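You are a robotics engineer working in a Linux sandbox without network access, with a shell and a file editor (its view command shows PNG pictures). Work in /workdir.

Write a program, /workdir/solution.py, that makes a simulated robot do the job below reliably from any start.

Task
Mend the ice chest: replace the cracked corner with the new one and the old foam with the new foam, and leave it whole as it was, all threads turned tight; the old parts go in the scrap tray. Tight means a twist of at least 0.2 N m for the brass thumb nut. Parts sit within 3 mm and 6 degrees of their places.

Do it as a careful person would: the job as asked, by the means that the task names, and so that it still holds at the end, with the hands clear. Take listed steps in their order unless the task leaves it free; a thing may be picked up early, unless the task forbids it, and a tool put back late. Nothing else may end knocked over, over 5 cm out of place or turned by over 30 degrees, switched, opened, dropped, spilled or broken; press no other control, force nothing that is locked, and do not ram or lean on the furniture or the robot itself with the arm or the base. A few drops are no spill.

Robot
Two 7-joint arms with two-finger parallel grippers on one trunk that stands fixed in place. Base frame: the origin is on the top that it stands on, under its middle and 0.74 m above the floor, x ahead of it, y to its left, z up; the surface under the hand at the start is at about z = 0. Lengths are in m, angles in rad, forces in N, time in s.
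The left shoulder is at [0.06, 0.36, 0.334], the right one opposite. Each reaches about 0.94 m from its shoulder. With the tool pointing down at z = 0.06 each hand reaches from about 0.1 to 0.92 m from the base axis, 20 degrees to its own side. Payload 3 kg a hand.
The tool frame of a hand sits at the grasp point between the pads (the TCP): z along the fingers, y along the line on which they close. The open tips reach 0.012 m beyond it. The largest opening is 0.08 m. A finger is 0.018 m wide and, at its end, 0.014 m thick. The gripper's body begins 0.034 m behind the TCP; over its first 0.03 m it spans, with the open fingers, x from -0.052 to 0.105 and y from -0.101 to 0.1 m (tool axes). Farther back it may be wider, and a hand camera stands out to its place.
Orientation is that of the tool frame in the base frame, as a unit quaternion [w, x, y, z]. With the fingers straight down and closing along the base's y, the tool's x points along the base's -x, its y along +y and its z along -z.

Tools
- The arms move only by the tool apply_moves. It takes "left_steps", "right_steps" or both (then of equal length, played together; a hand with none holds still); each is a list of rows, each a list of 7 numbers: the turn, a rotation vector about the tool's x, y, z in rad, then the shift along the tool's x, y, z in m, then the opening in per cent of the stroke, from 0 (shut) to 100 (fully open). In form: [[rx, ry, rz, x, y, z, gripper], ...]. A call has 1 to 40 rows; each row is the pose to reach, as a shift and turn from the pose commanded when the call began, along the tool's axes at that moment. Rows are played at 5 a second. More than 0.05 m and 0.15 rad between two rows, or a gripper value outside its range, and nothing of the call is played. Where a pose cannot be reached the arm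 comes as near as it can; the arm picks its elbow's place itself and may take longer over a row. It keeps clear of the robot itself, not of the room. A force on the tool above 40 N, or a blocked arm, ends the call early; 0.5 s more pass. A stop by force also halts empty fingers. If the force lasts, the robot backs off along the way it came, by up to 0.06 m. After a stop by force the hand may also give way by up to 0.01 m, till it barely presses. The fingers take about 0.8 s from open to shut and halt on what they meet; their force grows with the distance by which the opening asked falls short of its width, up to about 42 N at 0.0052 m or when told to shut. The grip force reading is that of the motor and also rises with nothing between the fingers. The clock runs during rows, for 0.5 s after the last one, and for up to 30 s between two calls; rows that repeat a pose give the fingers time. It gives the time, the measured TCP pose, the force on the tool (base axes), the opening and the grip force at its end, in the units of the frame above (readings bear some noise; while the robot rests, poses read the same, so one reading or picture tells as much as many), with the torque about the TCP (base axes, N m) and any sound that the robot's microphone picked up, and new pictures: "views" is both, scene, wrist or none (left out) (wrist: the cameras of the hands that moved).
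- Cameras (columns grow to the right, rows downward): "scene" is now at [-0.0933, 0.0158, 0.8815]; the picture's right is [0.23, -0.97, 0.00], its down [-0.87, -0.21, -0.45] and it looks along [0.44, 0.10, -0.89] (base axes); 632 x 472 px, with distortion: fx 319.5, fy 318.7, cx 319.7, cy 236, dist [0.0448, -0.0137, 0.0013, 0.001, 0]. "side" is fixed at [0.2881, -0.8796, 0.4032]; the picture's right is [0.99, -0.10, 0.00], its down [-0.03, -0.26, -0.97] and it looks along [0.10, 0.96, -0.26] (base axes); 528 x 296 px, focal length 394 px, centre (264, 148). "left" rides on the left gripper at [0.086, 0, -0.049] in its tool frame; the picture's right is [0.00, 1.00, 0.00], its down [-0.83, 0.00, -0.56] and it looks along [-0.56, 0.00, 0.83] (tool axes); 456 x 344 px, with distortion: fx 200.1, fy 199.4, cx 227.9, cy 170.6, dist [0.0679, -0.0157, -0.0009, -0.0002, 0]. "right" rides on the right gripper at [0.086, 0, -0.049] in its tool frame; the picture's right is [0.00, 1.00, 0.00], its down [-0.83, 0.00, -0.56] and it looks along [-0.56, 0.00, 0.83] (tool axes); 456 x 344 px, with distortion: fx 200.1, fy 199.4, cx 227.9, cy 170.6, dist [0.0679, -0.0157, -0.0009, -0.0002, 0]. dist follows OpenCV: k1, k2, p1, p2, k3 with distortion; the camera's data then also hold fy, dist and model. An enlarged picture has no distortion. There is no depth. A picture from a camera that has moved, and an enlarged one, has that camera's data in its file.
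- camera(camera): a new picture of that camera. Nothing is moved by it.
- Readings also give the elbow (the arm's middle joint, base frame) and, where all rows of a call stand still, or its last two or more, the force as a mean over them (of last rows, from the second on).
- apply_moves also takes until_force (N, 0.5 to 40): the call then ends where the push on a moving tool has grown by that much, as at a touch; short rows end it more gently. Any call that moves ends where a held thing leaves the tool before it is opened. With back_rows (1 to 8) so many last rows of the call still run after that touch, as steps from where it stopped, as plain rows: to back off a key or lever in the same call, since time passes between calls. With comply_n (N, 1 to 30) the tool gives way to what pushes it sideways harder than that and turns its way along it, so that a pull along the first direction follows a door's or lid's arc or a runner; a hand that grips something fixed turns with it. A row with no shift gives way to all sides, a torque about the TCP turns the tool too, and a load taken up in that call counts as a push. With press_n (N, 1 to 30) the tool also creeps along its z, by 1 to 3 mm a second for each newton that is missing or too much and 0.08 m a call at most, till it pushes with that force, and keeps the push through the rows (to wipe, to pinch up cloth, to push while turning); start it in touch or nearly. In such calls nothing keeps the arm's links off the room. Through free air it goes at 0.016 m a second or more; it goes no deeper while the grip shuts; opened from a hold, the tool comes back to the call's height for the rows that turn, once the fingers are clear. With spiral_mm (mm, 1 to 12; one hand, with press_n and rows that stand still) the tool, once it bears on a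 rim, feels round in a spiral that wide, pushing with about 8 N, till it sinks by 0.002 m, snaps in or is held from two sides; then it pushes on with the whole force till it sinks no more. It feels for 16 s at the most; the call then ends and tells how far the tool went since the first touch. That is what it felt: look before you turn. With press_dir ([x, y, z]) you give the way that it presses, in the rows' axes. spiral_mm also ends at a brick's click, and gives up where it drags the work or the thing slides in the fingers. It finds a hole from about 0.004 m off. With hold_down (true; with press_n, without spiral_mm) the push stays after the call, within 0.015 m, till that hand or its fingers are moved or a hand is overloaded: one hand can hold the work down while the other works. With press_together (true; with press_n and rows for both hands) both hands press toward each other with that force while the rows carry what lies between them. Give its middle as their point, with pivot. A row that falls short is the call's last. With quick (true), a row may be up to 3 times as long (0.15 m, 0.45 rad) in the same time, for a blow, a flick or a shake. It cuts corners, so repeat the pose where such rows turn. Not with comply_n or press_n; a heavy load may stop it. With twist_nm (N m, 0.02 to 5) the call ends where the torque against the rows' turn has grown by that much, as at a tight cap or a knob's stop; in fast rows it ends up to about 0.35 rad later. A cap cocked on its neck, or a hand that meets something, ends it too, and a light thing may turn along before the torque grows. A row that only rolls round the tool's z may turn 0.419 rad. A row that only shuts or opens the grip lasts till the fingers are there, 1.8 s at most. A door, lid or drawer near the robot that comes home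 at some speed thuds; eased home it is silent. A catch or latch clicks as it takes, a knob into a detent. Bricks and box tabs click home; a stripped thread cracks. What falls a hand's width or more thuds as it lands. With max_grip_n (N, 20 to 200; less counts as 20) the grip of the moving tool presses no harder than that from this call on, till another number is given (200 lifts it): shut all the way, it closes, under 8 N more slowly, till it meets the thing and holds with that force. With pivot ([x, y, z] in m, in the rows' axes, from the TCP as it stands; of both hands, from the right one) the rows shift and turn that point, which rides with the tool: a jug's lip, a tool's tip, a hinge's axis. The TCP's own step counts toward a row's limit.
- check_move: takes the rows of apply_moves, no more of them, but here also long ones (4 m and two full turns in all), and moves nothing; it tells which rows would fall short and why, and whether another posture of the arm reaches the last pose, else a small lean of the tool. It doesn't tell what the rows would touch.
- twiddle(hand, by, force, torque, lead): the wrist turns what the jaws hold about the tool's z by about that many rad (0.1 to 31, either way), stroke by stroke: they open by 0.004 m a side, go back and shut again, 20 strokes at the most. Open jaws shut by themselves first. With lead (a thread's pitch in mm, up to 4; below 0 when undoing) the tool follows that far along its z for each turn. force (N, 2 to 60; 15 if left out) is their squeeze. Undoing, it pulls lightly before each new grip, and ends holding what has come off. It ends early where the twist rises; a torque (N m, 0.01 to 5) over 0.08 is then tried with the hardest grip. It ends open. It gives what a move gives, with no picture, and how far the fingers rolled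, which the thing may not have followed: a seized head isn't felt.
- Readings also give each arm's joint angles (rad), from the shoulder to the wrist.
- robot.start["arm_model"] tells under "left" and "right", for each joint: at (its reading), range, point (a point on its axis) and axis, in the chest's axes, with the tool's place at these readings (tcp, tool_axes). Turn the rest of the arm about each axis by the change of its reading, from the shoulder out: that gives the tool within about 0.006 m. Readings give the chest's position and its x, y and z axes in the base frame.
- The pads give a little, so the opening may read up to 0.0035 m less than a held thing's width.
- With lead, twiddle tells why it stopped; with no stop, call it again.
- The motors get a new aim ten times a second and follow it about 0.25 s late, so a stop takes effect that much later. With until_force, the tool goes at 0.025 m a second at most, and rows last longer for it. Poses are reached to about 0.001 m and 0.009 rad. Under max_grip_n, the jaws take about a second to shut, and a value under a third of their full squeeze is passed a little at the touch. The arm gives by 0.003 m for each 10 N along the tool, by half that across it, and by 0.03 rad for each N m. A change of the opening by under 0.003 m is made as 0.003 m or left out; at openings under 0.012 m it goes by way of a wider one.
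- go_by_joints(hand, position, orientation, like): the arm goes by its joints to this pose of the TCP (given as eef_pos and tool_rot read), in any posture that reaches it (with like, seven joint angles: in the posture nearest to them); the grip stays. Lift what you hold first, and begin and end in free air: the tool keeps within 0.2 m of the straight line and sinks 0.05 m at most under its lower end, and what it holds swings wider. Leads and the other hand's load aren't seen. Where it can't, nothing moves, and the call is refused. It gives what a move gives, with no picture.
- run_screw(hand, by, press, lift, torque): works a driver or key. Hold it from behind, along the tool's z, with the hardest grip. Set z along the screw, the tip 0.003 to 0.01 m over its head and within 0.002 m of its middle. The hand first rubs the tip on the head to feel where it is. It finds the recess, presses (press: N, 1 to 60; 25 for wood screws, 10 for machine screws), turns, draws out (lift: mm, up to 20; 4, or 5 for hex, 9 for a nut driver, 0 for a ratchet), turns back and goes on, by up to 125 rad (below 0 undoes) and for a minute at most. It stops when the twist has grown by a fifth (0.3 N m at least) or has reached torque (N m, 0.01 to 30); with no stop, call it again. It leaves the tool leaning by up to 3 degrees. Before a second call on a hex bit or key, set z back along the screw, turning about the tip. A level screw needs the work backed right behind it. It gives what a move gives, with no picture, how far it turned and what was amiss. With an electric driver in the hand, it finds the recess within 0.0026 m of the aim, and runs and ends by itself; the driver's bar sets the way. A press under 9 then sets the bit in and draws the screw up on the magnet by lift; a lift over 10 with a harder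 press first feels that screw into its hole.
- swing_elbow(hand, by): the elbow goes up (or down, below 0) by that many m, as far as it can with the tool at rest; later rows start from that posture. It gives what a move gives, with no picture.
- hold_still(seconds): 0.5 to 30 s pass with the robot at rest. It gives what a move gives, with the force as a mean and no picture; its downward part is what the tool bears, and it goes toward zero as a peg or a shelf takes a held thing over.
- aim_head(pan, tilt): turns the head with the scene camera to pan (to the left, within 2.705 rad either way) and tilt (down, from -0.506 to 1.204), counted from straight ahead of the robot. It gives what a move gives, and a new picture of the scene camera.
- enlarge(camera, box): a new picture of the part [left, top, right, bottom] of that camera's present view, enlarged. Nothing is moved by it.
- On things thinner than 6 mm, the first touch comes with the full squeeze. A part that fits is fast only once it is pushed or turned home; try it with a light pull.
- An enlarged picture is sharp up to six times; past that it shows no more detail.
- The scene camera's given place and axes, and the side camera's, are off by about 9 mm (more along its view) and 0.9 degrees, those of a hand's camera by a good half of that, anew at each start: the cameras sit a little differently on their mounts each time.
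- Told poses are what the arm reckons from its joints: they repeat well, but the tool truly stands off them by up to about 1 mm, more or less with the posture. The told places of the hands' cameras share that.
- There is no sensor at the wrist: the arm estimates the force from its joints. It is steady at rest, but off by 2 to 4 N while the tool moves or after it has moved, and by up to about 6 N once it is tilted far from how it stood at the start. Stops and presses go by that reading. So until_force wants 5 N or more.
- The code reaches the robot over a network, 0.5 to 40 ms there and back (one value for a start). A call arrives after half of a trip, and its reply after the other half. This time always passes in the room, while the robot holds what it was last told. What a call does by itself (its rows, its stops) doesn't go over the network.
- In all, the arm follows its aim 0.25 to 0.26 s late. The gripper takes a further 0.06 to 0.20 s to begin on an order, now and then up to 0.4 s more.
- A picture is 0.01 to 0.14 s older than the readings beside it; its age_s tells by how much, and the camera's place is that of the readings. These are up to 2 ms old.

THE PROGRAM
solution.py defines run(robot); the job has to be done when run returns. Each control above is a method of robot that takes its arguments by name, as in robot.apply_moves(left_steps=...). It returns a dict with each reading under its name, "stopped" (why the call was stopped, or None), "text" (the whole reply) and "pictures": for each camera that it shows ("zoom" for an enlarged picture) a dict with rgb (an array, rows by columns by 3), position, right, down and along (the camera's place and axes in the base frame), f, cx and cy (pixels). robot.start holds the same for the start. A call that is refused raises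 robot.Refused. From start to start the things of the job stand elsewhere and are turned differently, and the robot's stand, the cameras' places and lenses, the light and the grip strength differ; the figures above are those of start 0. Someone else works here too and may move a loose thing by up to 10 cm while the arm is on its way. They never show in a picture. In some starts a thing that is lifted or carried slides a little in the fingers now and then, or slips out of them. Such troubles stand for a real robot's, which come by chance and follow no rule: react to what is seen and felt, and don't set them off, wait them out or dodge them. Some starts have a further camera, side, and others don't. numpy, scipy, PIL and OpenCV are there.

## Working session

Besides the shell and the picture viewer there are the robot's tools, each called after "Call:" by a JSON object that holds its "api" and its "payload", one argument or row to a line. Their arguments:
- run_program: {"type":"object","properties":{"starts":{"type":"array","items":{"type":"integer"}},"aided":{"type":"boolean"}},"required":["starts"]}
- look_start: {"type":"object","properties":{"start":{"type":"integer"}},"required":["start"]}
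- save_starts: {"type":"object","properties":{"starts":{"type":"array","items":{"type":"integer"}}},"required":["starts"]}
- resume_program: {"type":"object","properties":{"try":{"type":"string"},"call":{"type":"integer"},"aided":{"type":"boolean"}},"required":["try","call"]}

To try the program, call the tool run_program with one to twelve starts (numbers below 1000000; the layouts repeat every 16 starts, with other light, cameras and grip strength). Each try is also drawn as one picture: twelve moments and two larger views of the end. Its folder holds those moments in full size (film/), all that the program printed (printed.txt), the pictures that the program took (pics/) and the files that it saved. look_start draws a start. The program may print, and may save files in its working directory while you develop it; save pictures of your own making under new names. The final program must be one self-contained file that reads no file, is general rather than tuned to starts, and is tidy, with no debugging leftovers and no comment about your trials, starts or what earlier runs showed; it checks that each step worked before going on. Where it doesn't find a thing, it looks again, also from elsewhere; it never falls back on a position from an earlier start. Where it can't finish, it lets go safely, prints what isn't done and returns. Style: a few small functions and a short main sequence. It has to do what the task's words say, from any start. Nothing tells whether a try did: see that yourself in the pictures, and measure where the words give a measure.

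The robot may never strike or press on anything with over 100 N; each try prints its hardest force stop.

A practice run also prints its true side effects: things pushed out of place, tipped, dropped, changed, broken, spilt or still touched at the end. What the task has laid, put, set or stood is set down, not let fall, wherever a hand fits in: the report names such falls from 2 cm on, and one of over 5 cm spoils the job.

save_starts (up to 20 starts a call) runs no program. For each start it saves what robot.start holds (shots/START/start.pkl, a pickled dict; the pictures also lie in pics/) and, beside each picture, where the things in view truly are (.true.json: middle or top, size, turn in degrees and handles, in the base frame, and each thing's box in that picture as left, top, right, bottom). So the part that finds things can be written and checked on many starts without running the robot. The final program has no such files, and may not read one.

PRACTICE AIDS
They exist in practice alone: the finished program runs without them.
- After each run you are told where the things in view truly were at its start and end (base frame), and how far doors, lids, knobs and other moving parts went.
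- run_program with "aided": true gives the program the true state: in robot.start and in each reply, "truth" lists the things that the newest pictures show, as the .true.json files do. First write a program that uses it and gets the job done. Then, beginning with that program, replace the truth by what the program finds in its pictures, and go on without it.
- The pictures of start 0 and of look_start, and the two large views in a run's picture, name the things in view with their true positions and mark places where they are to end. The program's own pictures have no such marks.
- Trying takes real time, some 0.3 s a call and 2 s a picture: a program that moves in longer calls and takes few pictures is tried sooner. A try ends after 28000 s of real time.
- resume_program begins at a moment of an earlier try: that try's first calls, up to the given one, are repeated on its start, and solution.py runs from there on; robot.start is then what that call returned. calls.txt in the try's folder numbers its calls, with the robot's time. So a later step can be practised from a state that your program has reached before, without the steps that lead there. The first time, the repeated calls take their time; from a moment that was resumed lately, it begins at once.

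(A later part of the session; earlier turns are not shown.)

```bash
cd /workdir; cat -n src/e_job.py | sed -n 1,330p
```

```text
     1	# ---------------------------------------------------------------- things
     2	
     3	class Thing:
     4	    """Something on the bench: how it looks, the credit from which a match counts, its grips (tool poses in its
     5	    frame) and its pose as last seen."""
     6	
     7	    slacks = [FLAT, SEEMING]
     8	
     9	    def __init__(self, name, shape, colour, sure, grips=()):
    10	        self.name, self.shape, self.colour, self.sure, self.grips = name, shape, colour, sure, np.array(grips)
    11	        self.rests, self.perches, self.pose = [np.eye(4)], [], None
    12	
    13	    @property
    14	    def middle(self):
    15	        return carry(self.pose, self.shape.middle)
    16	
    17	    def opening(self, grip):
    18	        """How far the jaws open to go round the thing at a grip."""
    19	        x, y, z = carry(inv(grip), self.shape.edges[:, :3]).T
    20	        return min(2 * abs(y[(abs(x) < 0.014) & (z < 0.014)]).max(initial=0) + 0.013, 0.08)
    21	
    22	    def tidied(self, pose):
    23	        return pose
    24	
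    25	
    26	class Part(Thing):
    27	    """A thing that is carried. Its perches are the poses in the chest's frame at which the chest catches it, its
    28	    downs the directions on which it may lie, and its slabs the (frame, thickness, x values, z values) of pairs of
    29	    opposite faces that lie square to the frame's y. Set down leaning by no more than rights, it ends upright."""
    30	
    31	    slacks = [FLAT, ASKEW]
    32	
    33	    def __init__(self, name, shape, colour, grips, perches, downs, slabs, rights):
    34	        super().__init__(name, shape, colour, 0.66, grips)
    35	        self.perches, self.slabs, self.rights = perches, slabs, rights
    36	        self.rests = [shape.resting(lying(*down)) for down in [(0, 0, -1)] + downs]
    37	        self.soft, self.reversible = shape is FOAM, shape is not CORNER
    38	        self.fallen = False  # it got to where it lies by a fall
    39	
    40	    def tilt(self, pose):
    41	        """How far the part is from upright at that pose."""
    42	        return np.minimum(lean(pose), np.pi - lean(pose)) if self.reversible else lean(pose)
    43	
    44	    def tidied(self, pose):
    45	        """The pose, turned the right way up if the part is the same both ways."""
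    46	        upended = self.reversible and lean(pose) > 1.8
    47	        return pose @ shift(z=self.shape.size[2]) @ turn(x=np.pi) if upended else pose
    48	
    49	    def square_grips(self):
    50	        """Grips with the pads flat on any two opposite faces."""
    51	        grips = [(frame @ shift(x, 0, z) @ half @ turn(y=angle) @ shift(z=-0.008), thickness)
    52	                 for frame, thickness, xs, zs in self.slabs for x, z in itertools.product(xs, zs)
    53	                 for half in turns(2) for angle in np.arange(24) * np.pi / 12]
    54	        return [grip for grip, thickness in grips
    55	                if lean(self.pose @ grip @ DOWN) < 1.1 and self.opening(grip) < thickness + 0.016]
    56	
    57	    def loose_grips(self, depths):
    58	        """Grips from any side, so far below the part's top, that do not sit square on it."""
    59	        top, (x, y, _) = carry(self.pose, self.shape.pieces[0])[:, 2].max(), carry(self.pose, self.shape.heart)
    60	        bites = [inv(self.pose) @ shift(x, y, top - depth) @ yaw @ shift(x=aside) @ turn(y=tilt) @ DOWN
    61	                 for yaw in turns(24) for depth in depths for tilt in (-0.6, -0.3, 0, 0.4, 0.8)
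    62	                 for aside in (0, np.sign(tilt or -1) * np.median(self.shape.size) / 3)]
    63	        return [bite @ shift(z=-0.006) for bite in bites if self.shape.gap(bite[None, :3, 3]) < 0]
    64	
    65	
    66	def all_round(height, radii):
    67	    """Grips on both pairs of a part's sides, from every direction round the line on which the pads close."""
    68	    return [quarter @ shift(radii[0] * np.sin(a), 0, height + (radii[1] + 0.012 * abs(np.sin(a))) * np.cos(a))
    69	            @ turn(y=a) @ DOWN for quarter in turns(4) for a in np.arange(24) * np.pi / 12]
    70	
    71	
    72	def level_slab(height):
    73	    """The frame of a slab whose faces look up and down."""
    74	    return shift(z=height) @ turn(x=np.pi / 2)
    75	
    76	
    77	def make_chest():
    78	    grips = [shift(0.1095 * x, 0.064 * y, 0.173) @ quarter @ DOWN
    79	             for x, y in ((1, 1), (-1, 1), (-1, -1)) for quarter in turns(4)]
    80	    return Thing('ice chest', CHEST, (190, 180, 165), 0.6, grips)
    81	
    82	
    83	def make_nut():
    84	    grips = [twelfth @ shift(z=0.0145) @ DOWN for twelfth in turns(12)]
    85	    perches = [seat @ shift(z=z) for seat in NUT_SEATS for z in (THREAD, 0)]
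    86	    slabs = [(yaw, 0.024, [0], (0.004, 0.008)) for yaw in turns(24)[:12]] + [(level_slab(0.006), 0.012, [0], [0])]
    87	    return Part('thumb nut', NUT, [(150, 110, 40), (225, 205, 110)], grips, perches, [(1, 0, 0)], slabs, 0.8)
    88	
    89	
    90	def make_bar():
    91	    grips = [half @ shift(x, 0, 0.0135) @ DOWN for half in turns(2) for x in (-0.028, 0.028)]
    92	    along = np.linspace(-0.048, 0.048, 7)
    93	    slabs = [(np.eye(4), 0.0156, along, (0.003, 0.006)), (level_slab(0.0045), 0.009, along, (-0.004, 0.004))]
    94	    return Part('clamp bar', BAR, (170, 160, 150), grips, [BAR_SEAT], [(0, 1, 0)], slabs, 0.97)
    95	
    96	
    97	def make_foam(name, colour):
    98	    slabs = [(quarter, 0.04, (-0.007, 0.007), (0.01, 0.028, 0.046)) for quarter in turns(4)[:2]]
    99	    slabs.append((level_slab(0.028), 0.056, (-0.01, 0.01), (-0.01, 0.01)))
   100	    return Part(name, FOAM, colour, all_round(0.028, (0.013, 0.0235)), [FOAM_SEAT], [(1, 0, 0)], slabs, 0.4)
   101	
   102	
   103	def make_corner(name, colour):
   104	    downs = [(-0.27, 0.27, -0.92), (0, -1, 0), (1, 0, 0), (-0.9, -0.43, 0), (0.43, 0.9, 0), (0, 0, 1)]
   105	    slabs = [(quarter, 0.049, (-0.017, -0.006, 0.005), (0.007, 0.018)) for quarter in turns(4)[:2]]
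   106	    slabs += [(quarter @ shift(y=-0.0225), 0.004, (-0.012, 0, 0.012), [-0.018]) for quarter in turns(4)[:2]]
   107	    slabs.append((turn(z=0.75 * np.pi) @ level_slab(0.0015), 0.003, [0.051], (-0.004, 0.004)))
   108	    part = Part(name, CORNER, colour, all_round(0.0125, (0.017, 0.0065)), [CORNER_SEAT], downs, slabs, 0.4)
   109	    part.rests.append(shift(z=0.013) @ part.rests[0])  # on a post of the stand
   110	    return part
   111	
   112	
   113	class Place:
   114	    """Where a part is to go: its seats in the frame of a base, the offsets by which it gets to one of them,
   115	    how near it has to end, along the base's axes and in angle, and what speaks against each seat."""
   116	
   117	    def __init__(self, base, seats, entry=((0, 0, 0.025),), slop=0.0025, angle=0.09, drawbacks=0):
   118	        self.base, self.seats, self.entry = base, np.array(seats), entry
   119	        self.slop, self.angle, self.drawbacks = np.array(slop), angle, drawbacks
   120	
   121	    @property
   122	    def frame(self):
   123	        return np.eye(4) if self.base is None else self.base.pose
   124	
   125	    def holds(self, part):
   126	        pose = inv(self.frame) @ part.pose
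   127	        return any((abs(carry(pose, part.shape.middle) - carry(seat, part.shape.middle)) < self.slop).all()
   128	                   and near(pose, seat, 1, self.angle) for seat in self.seats)
   129	
   130	
   131	# ---------------------------------------------------------------- finding
   132	
   133	BENCH_TOP = np.array([(x, y, 0) for x in (0.0, 0.62) for y in (-0.5, 0.55)])
   134	
   135	
   136	def chest_seen(shape, rough, view, radius):
   137	    """The pose, near the rough one, that the chest seems to have in a view whose camera may be off; or None."""
   138	    rests = [turn(z=heading(rough) + yaw) for yaw in (-0.06, 0, 0.06)]
   139	    poses = [fit(shape, pose, [view], SEEMING, 0.01) for pose in search(shape, rests, view, rough[:3, 3], radius)[:2]]
   140	    return likeliest(((support(shape, pose, view)[0], pose) for pose in poses), 0.62)[1]
   141	
   142	
   143	def hand_eye(shape, rough, views, seen):
   144	    """Corrects the camera in views that each show the chest at a pose of their own, till they agree. Gives the
   145	    pose on which they agree, or None."""
   146	    misses = np.concatenate([((rough - pose) @ BAR_SEAT)[:3, 3] for pose in seen])
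   147	    levers = np.vstack([np.hstack([view.pose[:3, :3], -np.eye(3)[:, :2]]) for view in views])
   148	    offsets = np.linalg.lstsq(levers, misses, rcond=0.05)[0]
   149	    pose = shift(*offsets[3:]) @ rough
   150	    for view in views:
   151	        view.pose = view.pose @ shift(*offsets[:3])
   152	    for reach in (0.008, 0.003):
   153	        pose = fit(shape, pose, views, FLAT, reach, mount=[0.005] * 3 + [0.01] * 3)
   154	    return pose if min(support(shape, pose, view)[0] for view in views) > 0.6 else None
   155	
   156	
   157	class Scene:
   158	    """The robot's hands and head, and what it knows of the bench."""
   159	
   160	    def __init__(self, robot):
   161	        self.left, self.right, self.head = Hand(robot, 'left'), Hand(robot, 'right'), Head(robot)
   162	        self.hand = self.right  # the one at work
   163	        self.chest = make_chest()
   164	        self.tray, self.stand = Thing('scrap tray', TRAY, (122, 52, 43), 0.5), Thing('stand', STAND, (52, 52, 48), 0.5)
   165	        self.nuts, self.bar = [make_nut(), make_nut()], make_bar()
   166	        self.old_corner = make_corner('cracked corner', (165, 145, 100))
   167	        self.new_corner = make_corner('new corner', (205, 195, 180))
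   168	        self.old_foam, self.new_foam = make_foam('old foam', (110, 80, 45)), make_foam('new foam', (220, 190, 105))
   169	        self.parts = [*self.nuts, self.bar, self.old_corner, self.old_foam, self.new_foam, self.new_corner]
   170	        self.chest.pose = np.eye(4)
   171	        for part, seat in zip(self.parts, [*NUT_SEATS, BAR_SEAT, CORNER_SEAT, FOAM_SEAT]):
   172	            part.pose = seat
   173	        self.furniture = [(BENCH, np.eye(4))] + [(ARM_FOOT, shift(*hand.shoulder)) for hand in (self.left, self.right)]
   174	        self.furniture.append((TRUNK, np.eye(4)))
   175	
   176	    def riders(self):
   177	        """The parts that lie on the chest or sit in it."""
   178	        return [part for part in self.parts if part.pose is not None and part.pose[2, 3] > 0.1]
   179	
   180	    def seated(self, part):
   181	        """Whether the part sits where the chest holds it."""
   182	        return any(near(part.pose, self.chest.pose @ perch, 0.006) for perch in part.perches)
   183	
   184	    def others(self, thing):
   185	        """The (shape, pose) pairs of all things whose place is known, but for this one."""
   186	        own = [thing] + self.riders() * (thing is self.chest)
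   187	        return [(other.shape, other.pose) for other in [self.chest, self.tray, self.stand, *self.parts]
   188	                if other not in own and other.pose is not None] + [(BODY, self.chest.pose)] * (thing is not self.chest)
   189	
   190	    def level(self, point, margin=0.0):
   191	        """The height of the surface on which a part would lie under that point."""
   192	        for shape, pose, height in ((BODY, self.chest.pose, DECK), (TRAY, self.tray.pose, 0.004)):
   193	            if pose is not None and shape.gap(carry(inv(pose), [[point[0], point[1], 0.002]]))[0] < margin:
   194	                return height
   195	        return 0.0
   196	
   197	    def model(self, thing):
   198	        """The shape to look for; that of the chest includes its riders."""
   199	        if thing is not self.chest:
   200	            return thing.shape
   201	        return joined([(CHEST, np.eye(4))] + [(part.shape, inv(thing.pose) @ part.pose) for part in self.riders()])
   202	
   203	    def note(self, thing, pose):
   204	        """Takes down the thing's pose, if there is one, and tells whether there is."""
   205	        if pose is not None:
   206	            for part in self.riders() * (thing is self.chest):
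   207	                part.pose = pose @ inv(thing.pose) @ part.pose
   208	            thing.pose = pose
   209	        return pose is not None
   210	
   211	    def vacant(self, thing, pose, view):
   212	        """Whether the thing can be at that pose: neither in another solid, nor where the view shows its twin."""
   213	        heart, solids = carry(pose, thing.shape.heart), self.furniture + self.others(thing)
   214	        twins = [view.flatten(carry(where, shape.heart), heart[2]) for shape, where in solids if shape is thing.shape]
   215	        limits = {thing.shape: 0.009, **dict.fromkeys((CHEST, BODY, BENCH, ARM_FOOT, LEAFLET), -0.004)}
   216	        return (all(shape.gap(carry(inv(where), [heart])) > limits[shape] for shape, where in solids if shape in limits)
   217	                and all(np.linalg.norm(twin - heart) > thing.shape.size.min() / 3 for twin in twins))
   218	
   219	    def grounded(self, thing, pose, view):
   220	        """The pose of a match, made to agree with the surface on which the thing lies."""
   221	        if not isinstance(thing, Part):
   222	            return view.levelled(pose, self.model(thing).middle)
   223	        lowest = thing.shape.corners[carry(pose, thing.shape.corners)[:, 2].argmin()]
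   224	        level = self.level(carry(pose, lowest))
   225	        return thing.tidied(view.raised(pose, lowest, level) if level - carry(pose, lowest)[2] < 0.012 else pose)
   226	
   227	    def match(self, thing, guesses, views):
   228	        """The credit and the pose of the best match near one of the guesses. One that had to leave the guess's
   229	        level or lean counts only if more of its outline is borne out."""
   230	        shape, best = self.model(thing), (0.0, None)
   231	        for guess in guesses:
   232	            poses = [fit(shape, guess, views, slack, max(0.006, shape.size.max() / 25)) for slack in thing.slacks]
   233	            lengths = [sum(support(shape, pose, view)[1] for view in views) for pose in poses]
   234	            for rank, pose in enumerate(poses[:1 + np.argmax(lengths)]):
   235	                merit = np.mean([credit(shape, pose, view, thing.colour) for view in views]) - 0.07 * rank
   236	                if merit > best[0] and self.vacant(thing, pose, views[0]):
   237	                    best = merit, self.grounded(thing, pose, views[0])
   238	        return best
   239	
   240	    def view_of(self, thing, camera, middle, margin):
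   241	        return camera.look(around(middle, thing.shape.size.max() / 2 + margin), self.others(thing))
   242	
   243	    def confirm(self, thing, camera, pose):
   244	        """Looks whether the thing is at about that pose."""
   245	        merit, pose = self.match(thing, [pose], [self.view_of(thing, camera, carry(pose, thing.shape.middle), 0.012)])
   246	        return merit > thing.sure and self.note(thing, pose)
   247	
   248	    def leads(self, thing, camera, hint):
   249	        """Places where the thing's colour shows and nothing else is known to be, each on its surface."""
   250	        region, top = BENCH_TOP if hint is None else around(hint, 0.25), 0.8 * thing.shape.corners[:, 2].max()
   251	        wide = camera.look(region, self.others(thing) + self.furniture[1:])
   252	        rays = blobs(wide, thing.colour, np.median(thing.shape.size) / wide.grain(region.mean(0)))
   253	        for ray, level in itertools.product(rays, (DECK, 0) if isinstance(thing, Part) else [0]):
   254	            x, y, z = wide.flatten(ray, level + top)
   255	            on_bench = (abs((x, y) - BENCH_TOP.mean(0)[:2]) < np.ptp(BENCH_TOP, axis=0)[:2] / 2 + 0.05).all()
   256	            if on_bench and self.level((x, y), 0.015) >= level and wide.shows(np.array([[x, y, z]]))[0]:
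   257	                yield np.array([x, y, level])
   258	
   259	    def follow(self, thing, views, place, radius, coarse=False):
   260	        """The best match for the thing within the radius of a place: as it lies at rest, or (coarse) anyhow."""
   261	        rests = [thing.shape.resting(lying(*down)) for down in directions(80)] if coarse else thing.rests
   262	        rests = [shift(z=place[2]) @ yaw @ rest for rest in rests for yaw in turns(24 if coarse else 48)]
   263	        guesses = [pose for view in views for pose in search(self.model(thing), rests, view, place, radius, coarse)[:2]]
   264	        return self.match(thing, guesses, views)
   265	
   266	    def matches(self, thing, camera, hint):
   267	        """Matches for the thing in what a camera sees from where it is, the likelier ones first."""
   268	        if hint is not None:
   269	            yield self.follow(thing, [self.view_of(thing, camera, hint, 0.11)], hint, 0.11)
   270	        radius, looks = 0.015 + thing.shape.size.max() / 4, []
   271	        for place in itertools.islice(self.leads(thing, camera, hint), 8):
   272	            looks.append(([self.view_of(thing, camera, place + (0, 0, thing.shape.size[2] / 2), radius)], place))
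   273	            yield self.follow(thing, *looks[-1], radius)
   274	        yield from (self.follow(thing, *look, radius, coarse=True) for look in looks[:3] if isinstance(thing, Part))
   275	
   276	    def spot(self, thing, camera, hint=None):
   277	        """Searches for the thing with a camera, from where that is."""
   278	        return (any(self.confirm(thing, camera, self.chest.pose @ perch) for perch in thing.perches)
   279	                or self.note(thing, likeliest(self.matches(thing, camera, hint), thing.sure)[1]))
   280	
   281	    def peers(self, thing, place):
   282	        """Takes the working hand's camera over a place, from one side after another, and gives the hand each time."""
   283	        hand, points = self.bring_out(self.hand), around(place + (0, 0, 0.02), 0.02)
   284	        poses = {roll: hand.over(place, 0.31, roll) @ shift(x=0.03) for roll in np.linspace(-2.4, 2.4, 9)}
   285	        merits = {roll: hand.would_see(pose, points, self.others(thing)) - abs(roll - hand.roll) / 100
   286	                  for roll, pose in poses.items()}
   287	        while merits and max(merits.values()) > 0.1:
   288	            roll = max(merits, key=merits.get)
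   289	            del merits[roll]
   290	            if hand.reaches(high(hand.pose), poses[roll]) and hand.travel(poses[roll]):
   291	                yield hand
   292	                merits = {other: merit + min(abs(other - roll), 2) / 6 for other, merit in merits.items()}
   293	
   294	    def examine(self, part):
   295	        """Looks at a part that was spotted from two more sides, and tells whether it is truly there."""
   296	        rough, middle = part.pose, part.middle
   297	        views = [self.view_of(part, hand, middle, 0.025) for hand in itertools.islice(self.peers(part, middle), 2)]
   298	        if views:
   299	            place = np.array([*middle[:2], DECK * (middle[2] > 0.12)])
   300	            searches = (self.follow(part, views, place, 0.025, coarse) for coarse in (False, True))
   301	            part.pose = likeliest(itertools.chain([self.match(part, [rough], views)], searches), 0.6)[1]
   302	        return part.pose is not None
   303	
   304	    def outlooks(self, thing, last):
   305	        """Cameras and hints for a search: round the last place, then with the head, then all over the bench."""
   306	        places = [np.array([x, y, 0]) for x in (0.14, 0.33, 0.52) for y in (-0.3, -0.1, 0.1, 0.3, 0.48)]
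   307	        if last is not None:
   308	            places.sort(key=lambda place: np.linalg.norm(place - last))
   309	            yield self.hand, last
   310	            yield from ((hand, last) for hand in itertools.islice(self.peers(thing, last), 2))
   311	        self.stow(self.left, self.right)
   312	        yield self.head, None
   313	        yield from ((hand, place) for place in places for hand in itertools.islice(self.peers(thing, place), 1))
   314	
   315	    def find(self, thing, last=None):
   316	        """Searches for a thing; a part that was lost over the chest may have moved with it."""
   317	        is_part = isinstance(thing, Part)
   318	        if last is not None:
   319	            last = np.array([last[0], last[1], self.level(last) * is_part])
   320	        if is_part:
   321	            thing.pose, before = None, self.chest.pose
   322	            if last is not None and last[2] == DECK:
   323	                self.sight(self.chest)
   324	                last = carry(self.chest.pose @ inv(before), last)
   325	        if not any(self.spot(thing, camera, hint) and (not is_part or self.examine(thing))
   326	                   for camera, hint in self.outlooks(thing, last)):
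   327	            raise Trouble(f'the {thing.name} cannot be found')
   328	
   329	    def sight(self, thing):
   330	        """Brings a thing's pose up to date, and tells whether the working hand saw it where it should be."""
```

```bash
cd /workdir; cat -n src/e_job.py | sed -n 331,800p
```

```text
   331	        if self.confirm(thing, self.hand, thing.pose):
   332	            return True
   333	        self.find(thing, thing.middle)
   334	        return False
   335	
   336	    def take_stock(self, fallen):
   337	        """Looks whether the things on the bench are still where they were before a part fell among them."""
   338	        for thing in (self.tray, self.stand, self.new_foam, self.new_corner):
   339	            if thing is not fallen and thing.pose is not None and thing not in self.riders():
   340	                self.stow(self.left, self.right)
   341	                if not self.confirm(thing, self.head, thing.pose):
   342	                    self.bring_out(self.right)
   343	                    with contextlib.suppress(Trouble):
   344	                        self.find(thing, thing.middle)
   345	
   346	    def calibrate(self, hand):
   347	        """Finds how the hand's camera sits on its mount, and where the chest is, from views all round."""
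   348	        shape, views, seen = self.model(self.chest), [], []
   349	        for roll, ahead, aside, height in ((-1.8, 0, 0, 0.34), (-1.8, 0, 0.05, TRAVEL), (0, 0, -0.06, TRAVEL),
   350	                                           (1.8, 0.04, 0, TRAVEL)):
   351	            middle = (self.chest.pose @ BAR_SEAT)[:3, 3]
   352	            pose = hand.over(carry(hand.over(middle, height, roll), (ahead, aside, 0)), height, roll)
   353	            if hand.reaches(high(hand.pose), pose) and hand.travel(pose):
   354	                view = hand.look(around(middle, 0.07 if views else 0.12), self.others(self.chest))
   355	                found = chest_seen(shape, self.chest.pose, view, 0.04 if views else 0.11)
   356	                if found is not None:
   357	                    views.append(view), seen.append(found)
   358	                    self.note(self.chest, view.levelled(found, shape.middle))
   359	                elif not views:
   360	                    return
   361	        pose = hand_eye(shape, self.chest.pose, views, seen) if len(views) > 2 else None
   362	        if self.note(self.chest, pose):
   363	            hand.correction, hand.calibrated = inv(views[0].told) @ views[0].pose, True
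   364	
   365	    def stow(self, *hands):
   366	        for hand in hands:
   367	            if not hand.stowed:
   368	                hand.swing(2.8 * hand.sign)
   369	
   370	    def bring_out(self, hand):
   371	        """Makes this the working hand, with the other out of its way."""
   372	        self.stow(self.left if hand is self.right else self.right)
   373	        if hand.stowed:
   374	            hand.go_home()
   375	        self.hand = hand
   376	        return hand
   377	
   378	    def survey(self):
   379	        """Finds everything with the head, then the chest exactly with the right hand."""
   380	        loose = [self.tray, self.stand, self.new_foam, self.new_corner]
   381	        for _ in range(3):
   382	            self.find(self.chest)
   383	            for thing in loose:
   384	                self.spot(thing, self.head)
   385	            rough = self.chest.pose
   386	            self.calibrate(self.bring_out(self.right))
   387	            if self.right.calibrated:
   388	                break
   389	        else:
   390	            raise Trouble('the ice chest cannot be made out from near by')
   391	        error, eye = shift(*(self.chest.pose - rough)[:3, 3]), camera_pose(self.head.lens)
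   392	        if not near(error, np.eye(4), 0.035):
   393	            error = np.eye(4)
   394	        self.head.correction = inv(eye) @ error @ eye
   395	        for thing in loose:
   396	            if thing.pose is not None:
   397	                thing.pose = error @ thing.pose
   398	        for thing in loose:
   399	            if thing.pose is None and thing is not self.stand:
   400	                self.find(thing)
   401	        self.furniture.append((LEAFLET, shift(*self.tray.pose[:2, 3])))
   402	
   403	
   404	# ---------------------------------------------------------------- planning
   405	
   406	CHANCE = np.random.default_rng(0)
   407	
   408	
   409	def hand_fits(scene, hand, part, pose, grip):
   410	    """Whether the hand has room round the part at that pose, on its way in, and to close on the part alone."""
   411	    solids, opening = scene.furniture + scene.others(part), part.opening(grip)
   412	    return (all(hand.clears(pose @ grip @ shift(z=back), opening, solids + [(part.shape, pose)]) for back in (0, -0.03))
   413	            and hand.clears(pose @ grip, opening - 0.014, solids))
   414	
   415	
   416	def seat_costs(scene, part, place):
   417	    """What speaks against each of the place's seats: its own drawback, a long way, and parts that lie there."""
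   418	    goals = place.frame @ place.seats
   419	    costs = place.drawbacks + np.linalg.norm((goals - part.pose)[:, :3, 3], axis=1)
   420	    parts = [(shape, pose) for shape, pose in scene.others(part) if shape in (NUT, BAR, FOAM, CORNER)]
   421	    if place.base is not None:
   422	        costs += [20 * any(part.shape.meets(shape, inv(goal) @ pose, 0.008) for shape, pose in parts) for goal in goals]
   423	    return costs
   424	
   425	
   426	def ways(scene, hand, part, grips, place, spurned):
   427	    """The costs, grips and seats with which the hand has room to get the part to the place, the easiest first."""
   428	    goals, extra = place.frame @ place.seats, seat_costs(scene, part, place)
   429	    strains = hand.strain(part.pose @ np.reshape(grips, (-1, 4, 4)))
   430	    options = [(grip, strain + 30 * part.opening(grip) + hand.strain(goals @ grip) + extra)
   431	               for grip, strain in zip(grips, strains) if strain < np.inf]
   432	    options.sort(key=lambda option: option[1].min())
   433	
   434	    def fresh(pose):
   435	        return not any(near(pose, other, 0.03, 0.4) for other in spurned)
   436	
   437	    takes = list(itertools.islice(((grip, costs) for grip, costs in options if costs.min() < np.inf
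   438	                                   and fresh(part.pose @ grip) and hand_fits(scene, hand, part, part.pose, grip)), 40))
   439	    costs = np.array([costs for _, costs in takes])
   440	    for index in np.argsort(costs, axis=None)[:min(np.isfinite(costs).sum(), 4000)]:
   441	        grip, k = takes[index // len(goals)][0], index % len(goals)
   442	        if fresh(part.pose @ grip) and fresh(goals[k] @ grip) and hand_fits(scene, hand, part, goals[k], grip):
   443	            yield costs.flat[index], grip, place.seats[k]
   444	
   445	
   446	def reachable(hand, source, target=None):
   447	    """Whether the arm gets to the source, and on to the target, from where it is or else from its home."""
   448	    route = [high(standoff(source)), standoff(source), source @ shift(z=-0.03), source]
   449	    route += [] if target is None else [high(source), high(target), target]
   450	    return hand.reaches(high(hand.pose), *route) or hand.go_home() and hand.reaches(*route)
   451	
   452	
   453	def plan(scene, hands, part, grips, place):
   454	    """The easiest of the hands, grips and seats that get the part to the place, or None."""
   455	    options = []
   456	    for hand in hands:
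   457	        spurned = list(hand.spurned)
   458	        found = ways(scene, hand, part, grips, place, spurned)
   459	        options += [(first[0] + 2 * (hand is not scene.right), hand, itertools.chain([first], found), spurned)
   460	                    for first in itertools.islice(found, 1)]
   461	    for _, hand, found, spurned in sorted(options, key=lambda option: option[0]):
   462	        scene.bring_out(hand)
   463	        for _, grip, seat in itertools.islice(found, 20):
   464	            source, target = part.pose @ grip, place.frame @ seat @ grip
   465	            if reachable(hand, source, target):
   466	                return hand, grip, seat
   467	            spurned.append(target if reachable(hand, source) else source)
   468	    return None
   469	
   470	
   471	def can_right(scene, part, pose):
   472	    """Whether a hand has room to grip the part at that pose while leaning toward its top, as it must to right it."""
   473	    grips = part.grips[(lean(pose @ part.grips @ DOWN) < 0.6) & (part.tilt(part.grips @ DOWN) < np.pi / 2 - 0.42)]
   474	    return any(hand.strain(pose @ grip) < np.inf and hand_fits(scene, hand, part, pose, grip)
   475	               for hand in (scene.right, scene.left) for grip in grips)
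   476	
   477	
   478	def open_spots(scene, part):
   479	    """Some spots on the bench with room round them, picked by chance so that a second go differs, and that room."""
   480	    spots = np.column_stack([CHANCE.uniform((0.13, -0.28), (0.58, 0.48), (400, 2)), np.zeros(400)])
   481	    room = np.min([shape.gap(carry(inv(pose), spots)) - 0.05 * (shape in (BODY, TRUNK))
   482	                   for shape, pose in scene.furniture[1:] + scene.others(part)], axis=0).clip(None, 0.1)
   483	    return [(spots[k], room[k]) for k in np.flatnonzero(room > min(0.055, room.max() - 0.01))[:14]]
   484	
   485	
   486	def relays(scene, part):
   487	    """Places on the bench at which to grip a part anew: one where it ends upright, and one where it gets at least
   488	    no further from that. It is set down leaning if need be, and settles by itself."""
   489	    angles = np.radians([*range(-165, 181, 15), -22, 22, -55, 55])
   490	    tips = [turn(*axis * angle) for axis in np.eye(3)[:2] for angle in angles] + [lying(*-part.pose[2, :3])]
   491	    for low, limit in ((-1, part.rights), (part.rights, np.pi)):
   492	        rests = [part.shape.resting(tip) for tip in tips if low < part.tilt(tip) <= min(limit, part.tilt(part.pose) + 0.1)]
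   493	        seats, drawbacks = [], []
   494	        for spot, room in open_spots(scene, part):
   495	            for yaw, rest in itertools.product(turn(z=CHANCE.uniform(0, 1)) @ turns(6), rests):
   496	                seat, tilt = shift(*spot) @ yaw @ rest, part.tilt(rest)
   497	                promise = abs(tilt - np.pi / 2) < 0.1 and can_right(scene, part, seat)
   498	                for height in (0, 0.017) if part.shape is BAR else [0]:
   499	                    seats.append(shift(z=height) @ seat)
   500	                    drawbacks.append(3 * tilt + 5 * (tilt > 2) - 4 * promise - 25 * room + 200 * height)
   501	        if seats:
   502	            yield Place(None, seats, slop=0.02, drawbacks=np.array(drawbacks))
   503	
   504	
   505	def way_to(scene, part, places):
   506	    """The first of the places that the part can get to, with the hand, grip and seat for it; or None. Any grip will
   507	    do for a part that lies free and a place that is roomy."""
   508	    for place in places:
   509	        choices = [lambda: part.grips]
   510	        if place.slop.min() >= 0.01 and not scene.seated(part):
   511	            choices += [part.square_grips, lambda: part.loose_grips((0.011, 0.02)), lambda: part.loose_grips([0.003])]
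   512	        for grips in choices:
   513	            way = plan(scene, (scene.right, scene.left), part, grips(), place)
   514	            if way:
   515	                return place, *way
   516	    return None
   517	
   518	
   519	def way_aside(scene, part):
   520	    """The shift of the chest that leaves the most room round a part on the bench; none if it is not in the way."""
   521	    solids = scene.furniture[1:] + scene.others(scene.chest)
   522	
   523	    def room(offset):
   524	        gap = BODY.gap(carry(inv(shift(*offset) @ scene.chest.pose), [part.middle * (1, 1, 0) + (0, 0, 0.07)]))[0]
   525	        return min(gap, 0.15) - 0.3 * np.linalg.norm(offset)
   526	
   527	    def free(offset):
   528	        poses = [shift(*offset * share) @ scene.chest.pose for share in (0.33, 0.67, 1)]
   529	        return (0.1 < poses[-1][0, 3] < 0.55 and abs(poses[-1][1, 3]) < 0.42
   530	                and not any(BODY.meets(shape, inv(pose) @ where, 0.001) for pose in poses for shape, where in solids))
   531	
   532	    offsets = [carry(yaw, (length, 0, 0)) for length in (0.03, 0.06, 0.09, 0.12) for yaw in turns(16)]
   533	    return max([np.zeros(3), *filter(free, offsets)], key=room) * (part not in scene.riders())
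   534	
   535	
   536	def low_way(scene, hand, part, goal):
   537	    """Tool poses that take the held part to the goal, each no higher than it has to be."""
   538	    solids = [(BENCH, shift(z=0.045))] + scene.furniture[4:] + scene.others(part)
   539	    poses, heights = [hand.pose] + hand.path([goal], 0.02, 0.11), []
   540	    for pose in poses:
   541	        lifts = (shift(z=lift) @ pose for lift in np.arange(0, 0.3, 0.01))
   542	        heights.append(next((up for up in lifts if hand.clears(up, hand.width, solids, 0.012)), high(pose))[2, 3])
   543	    return [shift(z=max(heights[max(k - 1, 0):k + 2]) - pose[2, 3]) @ pose for k, pose in enumerate(poses)] + [goal]
   544	
   545	
   546	# ---------------------------------------------------------------- handling
   547	
   548	def reach_round(scene, hand, part, grip):
   549	    """Brings the open fingers round the part. Fails, with the part's pose up to date, if it lies otherwise."""
   550	    planned, hand.opening = part.pose, part.opening(grip)
   551	    hand.travel(standoff(planned @ grip))
   552	    if part in scene.riders():
   553	        scene.sight(scene.chest)
   554	    scene.sight(part)
   555	    if not near(part.pose, planned, 0.015, 0.15) or not hand_fits(scene, hand, part, part.pose, grip):
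   556	        return False
   557	    target = part.pose @ grip
   558	    if hand.travel(target @ shift(z=-0.03)) and hand.go(target, step=0.005, until_force=TOUCH):
   559	        return True
   560	    hand.spurned.append(target)
   561	    hand.go(hand.pose @ shift(z=-0.03))
   562	    return False
   563	
   564	
   565	def take(scene, hand, part, grip):
   566	    """Grips the part, unscrews it if it is a nut on a stud, and tells whether it is held."""
   567	    if not reach_round(scene, hand, part, grip):
   568	        return False
   569	    hand.jaws(0, 20 if part.soft else 200)
   570	    if hand.holding and part in scene.nuts and scene.seated(part):
   571	        any(hand.twiddle(by=-31, lead=-1) for _ in range(6))
   572	    if hand.holding:
   573	        part.pose, hand.load = None, [(part.shape, inv(grip))]
   574	    else:
   575	        hand.spurned.append(hand.pose)
   576	        hand.let_go(part.opening(grip))
   577	        scene.sight(part)
   578	    return hand.holding
   579	
   580	
   581	def grip_seen(hand, part, grip):
   582	    """The grip as the hand's camera shows it, or the given one if the picture does not tell."""
   583	    hand.load, size = [], part.shape.size
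   584	    view = hand.look(around(carry(hand.pose @ inv(grip), part.shape.middle), size.max() / 2 + 0.015), [])
   585	    squash = np.diag([1, hand.width / size[1] if part.soft else 1, 1, 1])
   586	    guesses = (hand.pose @ shift(z=slide) @ turn(y=swing) @ squash @ inv(grip)
   587	               for swing in (0, -0.25, 0.25) for slide in (0, 0.007, 0.014, 0.021))
   588	    poses = (fit(part.shape, guess, [view], IN_HAND, 0.006, hand.pose[:3, :3]) for guess in guesses)
   589	    pose = likeliest(((credit(part.shape, pose, view, part.colour), pose) for pose in poses), part.sure)[1]
   590	    if pose is not None:
   591	        grip = grip @ squash @ inv(grip) @ inv(pose) @ hand.pose
   592	    hand.load = [(part.shape, inv(grip))]
   593	    return grip
   594	
   595	
   596	def lower(hand, place, seat, grip):
   597	    """Takes the held part in to its seat, and tells whether it got there before it met anything."""
   598	    for offset in (*place.entry, (0, 0, -0.0005)):
   599	        if not hand.go(place.frame @ shift(*offset) @ seat @ grip, step=0.005, until_force=TOUCH):
   600	            break
   601	    return near(hand.pose, place.frame @ seat @ grip, place.slop.min())
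   602	
   603	
   604	def put(scene, hand, part, grip, place, seat):
   605	    """Carries the held part to a seat of the place, or back if it does not go in, and lets go there.
   606	    Notes where the part then lies, wherever that is."""
   607	    source, opening = hand.pose, part.opening(grip)
   608	    for _ in range(4):
   609	        goal = place.frame @ shift(*place.entry[0]) @ seat @ grip
   610	        arrived = hand.go(*low_way(scene, hand, part, goal)) or hand.holding and hand.travel(goal)
   611	        if not hand.holding:
   612	            break
   613	        grip = grip_seen(hand, part, grip)
   614	        if arrived and (place.base is None or scene.sight(place.base)) and lower(hand, place, seat, grip):
   615	            break
   616	    else:
   617	        hand.spurned.append(place.frame @ seat @ grip)
   618	        hand.travel(shift(z=0.03) @ source)
   619	        hand.go(source, step=0.005, until_force=TOUCH)
   620	    part.fallen = not hand.holding
   621	    if part.fallen:
   622	        hand.load = []
   623	        scene.find(part, hand.pose[:3, 3])
   624	        if part not in scene.riders():
   625	            scene.take_stock(part)
   626	    else:
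   627	        part.pose = hand.pose @ inv(grip)
   628	        hand.let_go(opening)
   629	        scene.sight(part)
   630	
   631	
   632	def slide_chest(scene, offset):
   633	    """Drags the chest over the bench by one of its feet, and gives the shift by which it went."""
   634	    chest, hand, start = scene.chest, scene.right, scene.chest.pose
   635	    place = Place(None, [shift(*offset) @ start])
   636	    for _ in range(3 * (np.linalg.norm(offset) > 0.01)):
   637	        way = plan(scene, [hand], chest, chest.grips, place)
   638	        if way and reach_round(scene, hand, chest, grip := way[1]):
   639	            hand.jaws(0)
   640	            held = hand.pose
   641	            hand.go(shift(*offset) @ held, step=0.005, until_force=25)
   642	            scene.note(chest, shift(*(hand.pose - held)[:2, 3]) @ chest.pose)
   643	            hand.let_go(chest.opening(grip))
   644	            scene.sight(chest)
   645	            break
   646	    return (chest.pose - start)[:3, 3]
   647	
   648	
   649	def move(scene, part, place):
   650	    """Brings the part to the place, by way of the open bench if need be; one that fell there is set down anew.
   651	    If the chest keeps the hands from the part, it is slid aside and afterwards back."""
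   652	    scene.left.spurned, scene.right.spurned, aside = [], [], np.zeros(3)
   653	    for _ in range(30):
   654	        if part.pose is None:
   655	            scene.find(part)
   656	        there = place.holds(part)
   657	        way = None if there and not part.fallen else way_to(scene, part, [place])
   658	        if there and not way:
   659	            slide_chest(scene, -aside)
   660	            return
   661	        way = way or way_to(scene, part, relays(scene, part))
   662	        if way:
   663	            stop, hand, grip, seat = way
   664	            if not hand.calibrated:
   665	                scene.calibrate(hand)
   666	            if take(scene, hand, part, grip):
   667	                put(scene, hand, part, grip, stop, seat)
   668	        else:
   669	            scene.left.spurned, scene.right.spurned = [], []
   670	            aside += slide_chest(scene, way_aside(scene, part))
   671	            scene.find(part, part.middle)
   672	    raise Trouble(f'the {part.name} does not get to its place')
   673	
   674	
   675	def on_stud(scene, seat):
   676	    """The place of a nut that rests on a stud's tip or is screwed on to it."""
   677	    seats = [seat @ shift(z=THREAD) @ yaw for yaw in turns(12)]
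   678	    return Place(scene.chest, seats, [(0, 0, 0.02), (0, 0, 0.005)], (0.004, 0.004, 0.009), 0.4)
   679	
   680	
   681	def fasten(scene, nut, seat):
   682	    """Sets the nut on its stud and turns it till it is tight on the bar; where the fingers slip first, a little
   683	    less twist is asked for."""
   684	    hand, place = scene.right, on_stud(scene, seat)
   685	    for torque in (0.35, 0.35, 0.35, 0.32, 0.29, 0.27, 0.25, 0.25):
   686	        move(scene, nut, place)
   687	        way = plan(scene, [hand], nut, nut.grips, place)
   688	        if way and reach_round(scene, hand, nut, grip := way[1]):
   689	            stop = hand.twiddle(by=31, lead=1, torque=torque)
   690	            nut.pose = shift(z=(hand.pose @ inv(grip) - nut.pose)[2, 3]) @ nut.pose
   691	            hand.let_go(nut.opening(grip))
   692	            scene.sight(scene.chest)
   693	            scene.sight(nut)
   694	            if 'torque asked' in stop and near(nut.pose, scene.chest.pose @ seat, 0.002):
   695	                return
   696	    raise Trouble(f'a {nut.name} does not get tight')
   697	
   698	
   699	# ---------------------------------------------------------------- the job
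   700	
   701	def on_deck(scene, part, spots):
   702	    """A place on the chest's upturned bottom where a part waits."""
   703	    seats = [shift(x, y, DECK) @ yaw for x, y in spots
   704	             for yaw in (turns(12) if part in scene.nuts else turns(4)[1::2])]
   705	    return Place(scene.chest, seats, slop=0.01, angle=0.4)
   706	
   707	
   708	def in_tray(scene, part):
   709	    seats = [shift(x, 0, 0.004) @ yaw @ rest for x in (-0.05, 0.05) for yaw in turns(8) for rest in part.rests[:7]]
   710	    return Place(scene.tray, seats, [(0, 0, 0.04)], (0.051, 0.05, 0.02), np.pi, lean(np.array(seats)) / 2)
   711	
   712	
   713	def in_chest(scene, seats, drop, offset):
   714	    """A place that a part enters from above, and for the first of the way (drop) outside the chest's corner."""
   715	    entry = [(offset, -offset, drop[0]), (offset, -offset, drop[1]), (0, 0, drop[1])]
   716	    return Place(scene.chest, seats, entry)
   717	
   718	
   719	def steps(scene):
   720	    """The job: for each step its words, and the function and the arguments that do it."""
   721	    nuts, bar = scene.nuts, scene.bar
   722	    nut_spots = [(0.005, -0.03), (0.005, 0.03)]
   723	    return [('take the first nut off', move, nuts[0], on_deck(scene, nuts[0], nut_spots)),
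   724	            ('take the second nut off', move, nuts[1], on_deck(scene, nuts[1], nut_spots)),
   725	            ('take the bar off', move, bar, on_deck(scene, bar, [(-0.045, 0)])),
   726	            ('scrap the cracked corner', move, scene.old_corner, in_tray(scene, scene.old_corner)),
   727	            ('scrap the old foam', move, scene.old_foam, in_tray(scene, scene.old_foam)),
   728	            ('fit the new foam', move, scene.new_foam,
   729	             in_chest(scene, [FOAM_SEAT @ quarter for quarter in turns(4)], (0.045, 0.013), 0.002)),
   730	            ('fit the new corner', move, scene.new_corner, in_chest(scene, [CORNER_SEAT], (0.052, 0.023), 0.003)),
   731	            ('put the bar back', move, bar, in_chest(scene, [BAR_SEAT @ half for half in turns(2)], (0.03, 0.02), 0)),
   732	            ('tighten the first nut', fasten, nuts[0], NUT_SEATS[0]),
   733	            ('tighten the second nut', fasten, nuts[1], NUT_SEATS[1])]
   734	
   735	
   736	def withdraw(scene):
   737	    """Sets down what the working hand may still hold, and takes it clear of the bench."""
   738	    hand = scene.hand
   739	    if hand.holding:
   740	        hand.go(shift(z=0.013 - hand.pose[2, 3]) @ hand.pose, step=0.005, until_force=TOUCH)
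   741	        hand.let_go(hand.width + 0.025)
   742	    scene.stow(hand)
   743	
   744	
   745	def run(robot):
   746	    scene = Scene(robot)
   747	    todo = steps(scene)
   748	    try:
   749	        scene.survey()
   750	        while todo:
   751	            _, action, part, where = todo[0]
   752	            action(scene, part, where)
   753	            todo.pop(0)
   754	    except (Trouble, robot.Refused) as trouble:
   755	        print(f'Stopped: {trouble}. Not done:', '; '.join(step[0] for step in todo))
   756	    withdraw(scene)
```

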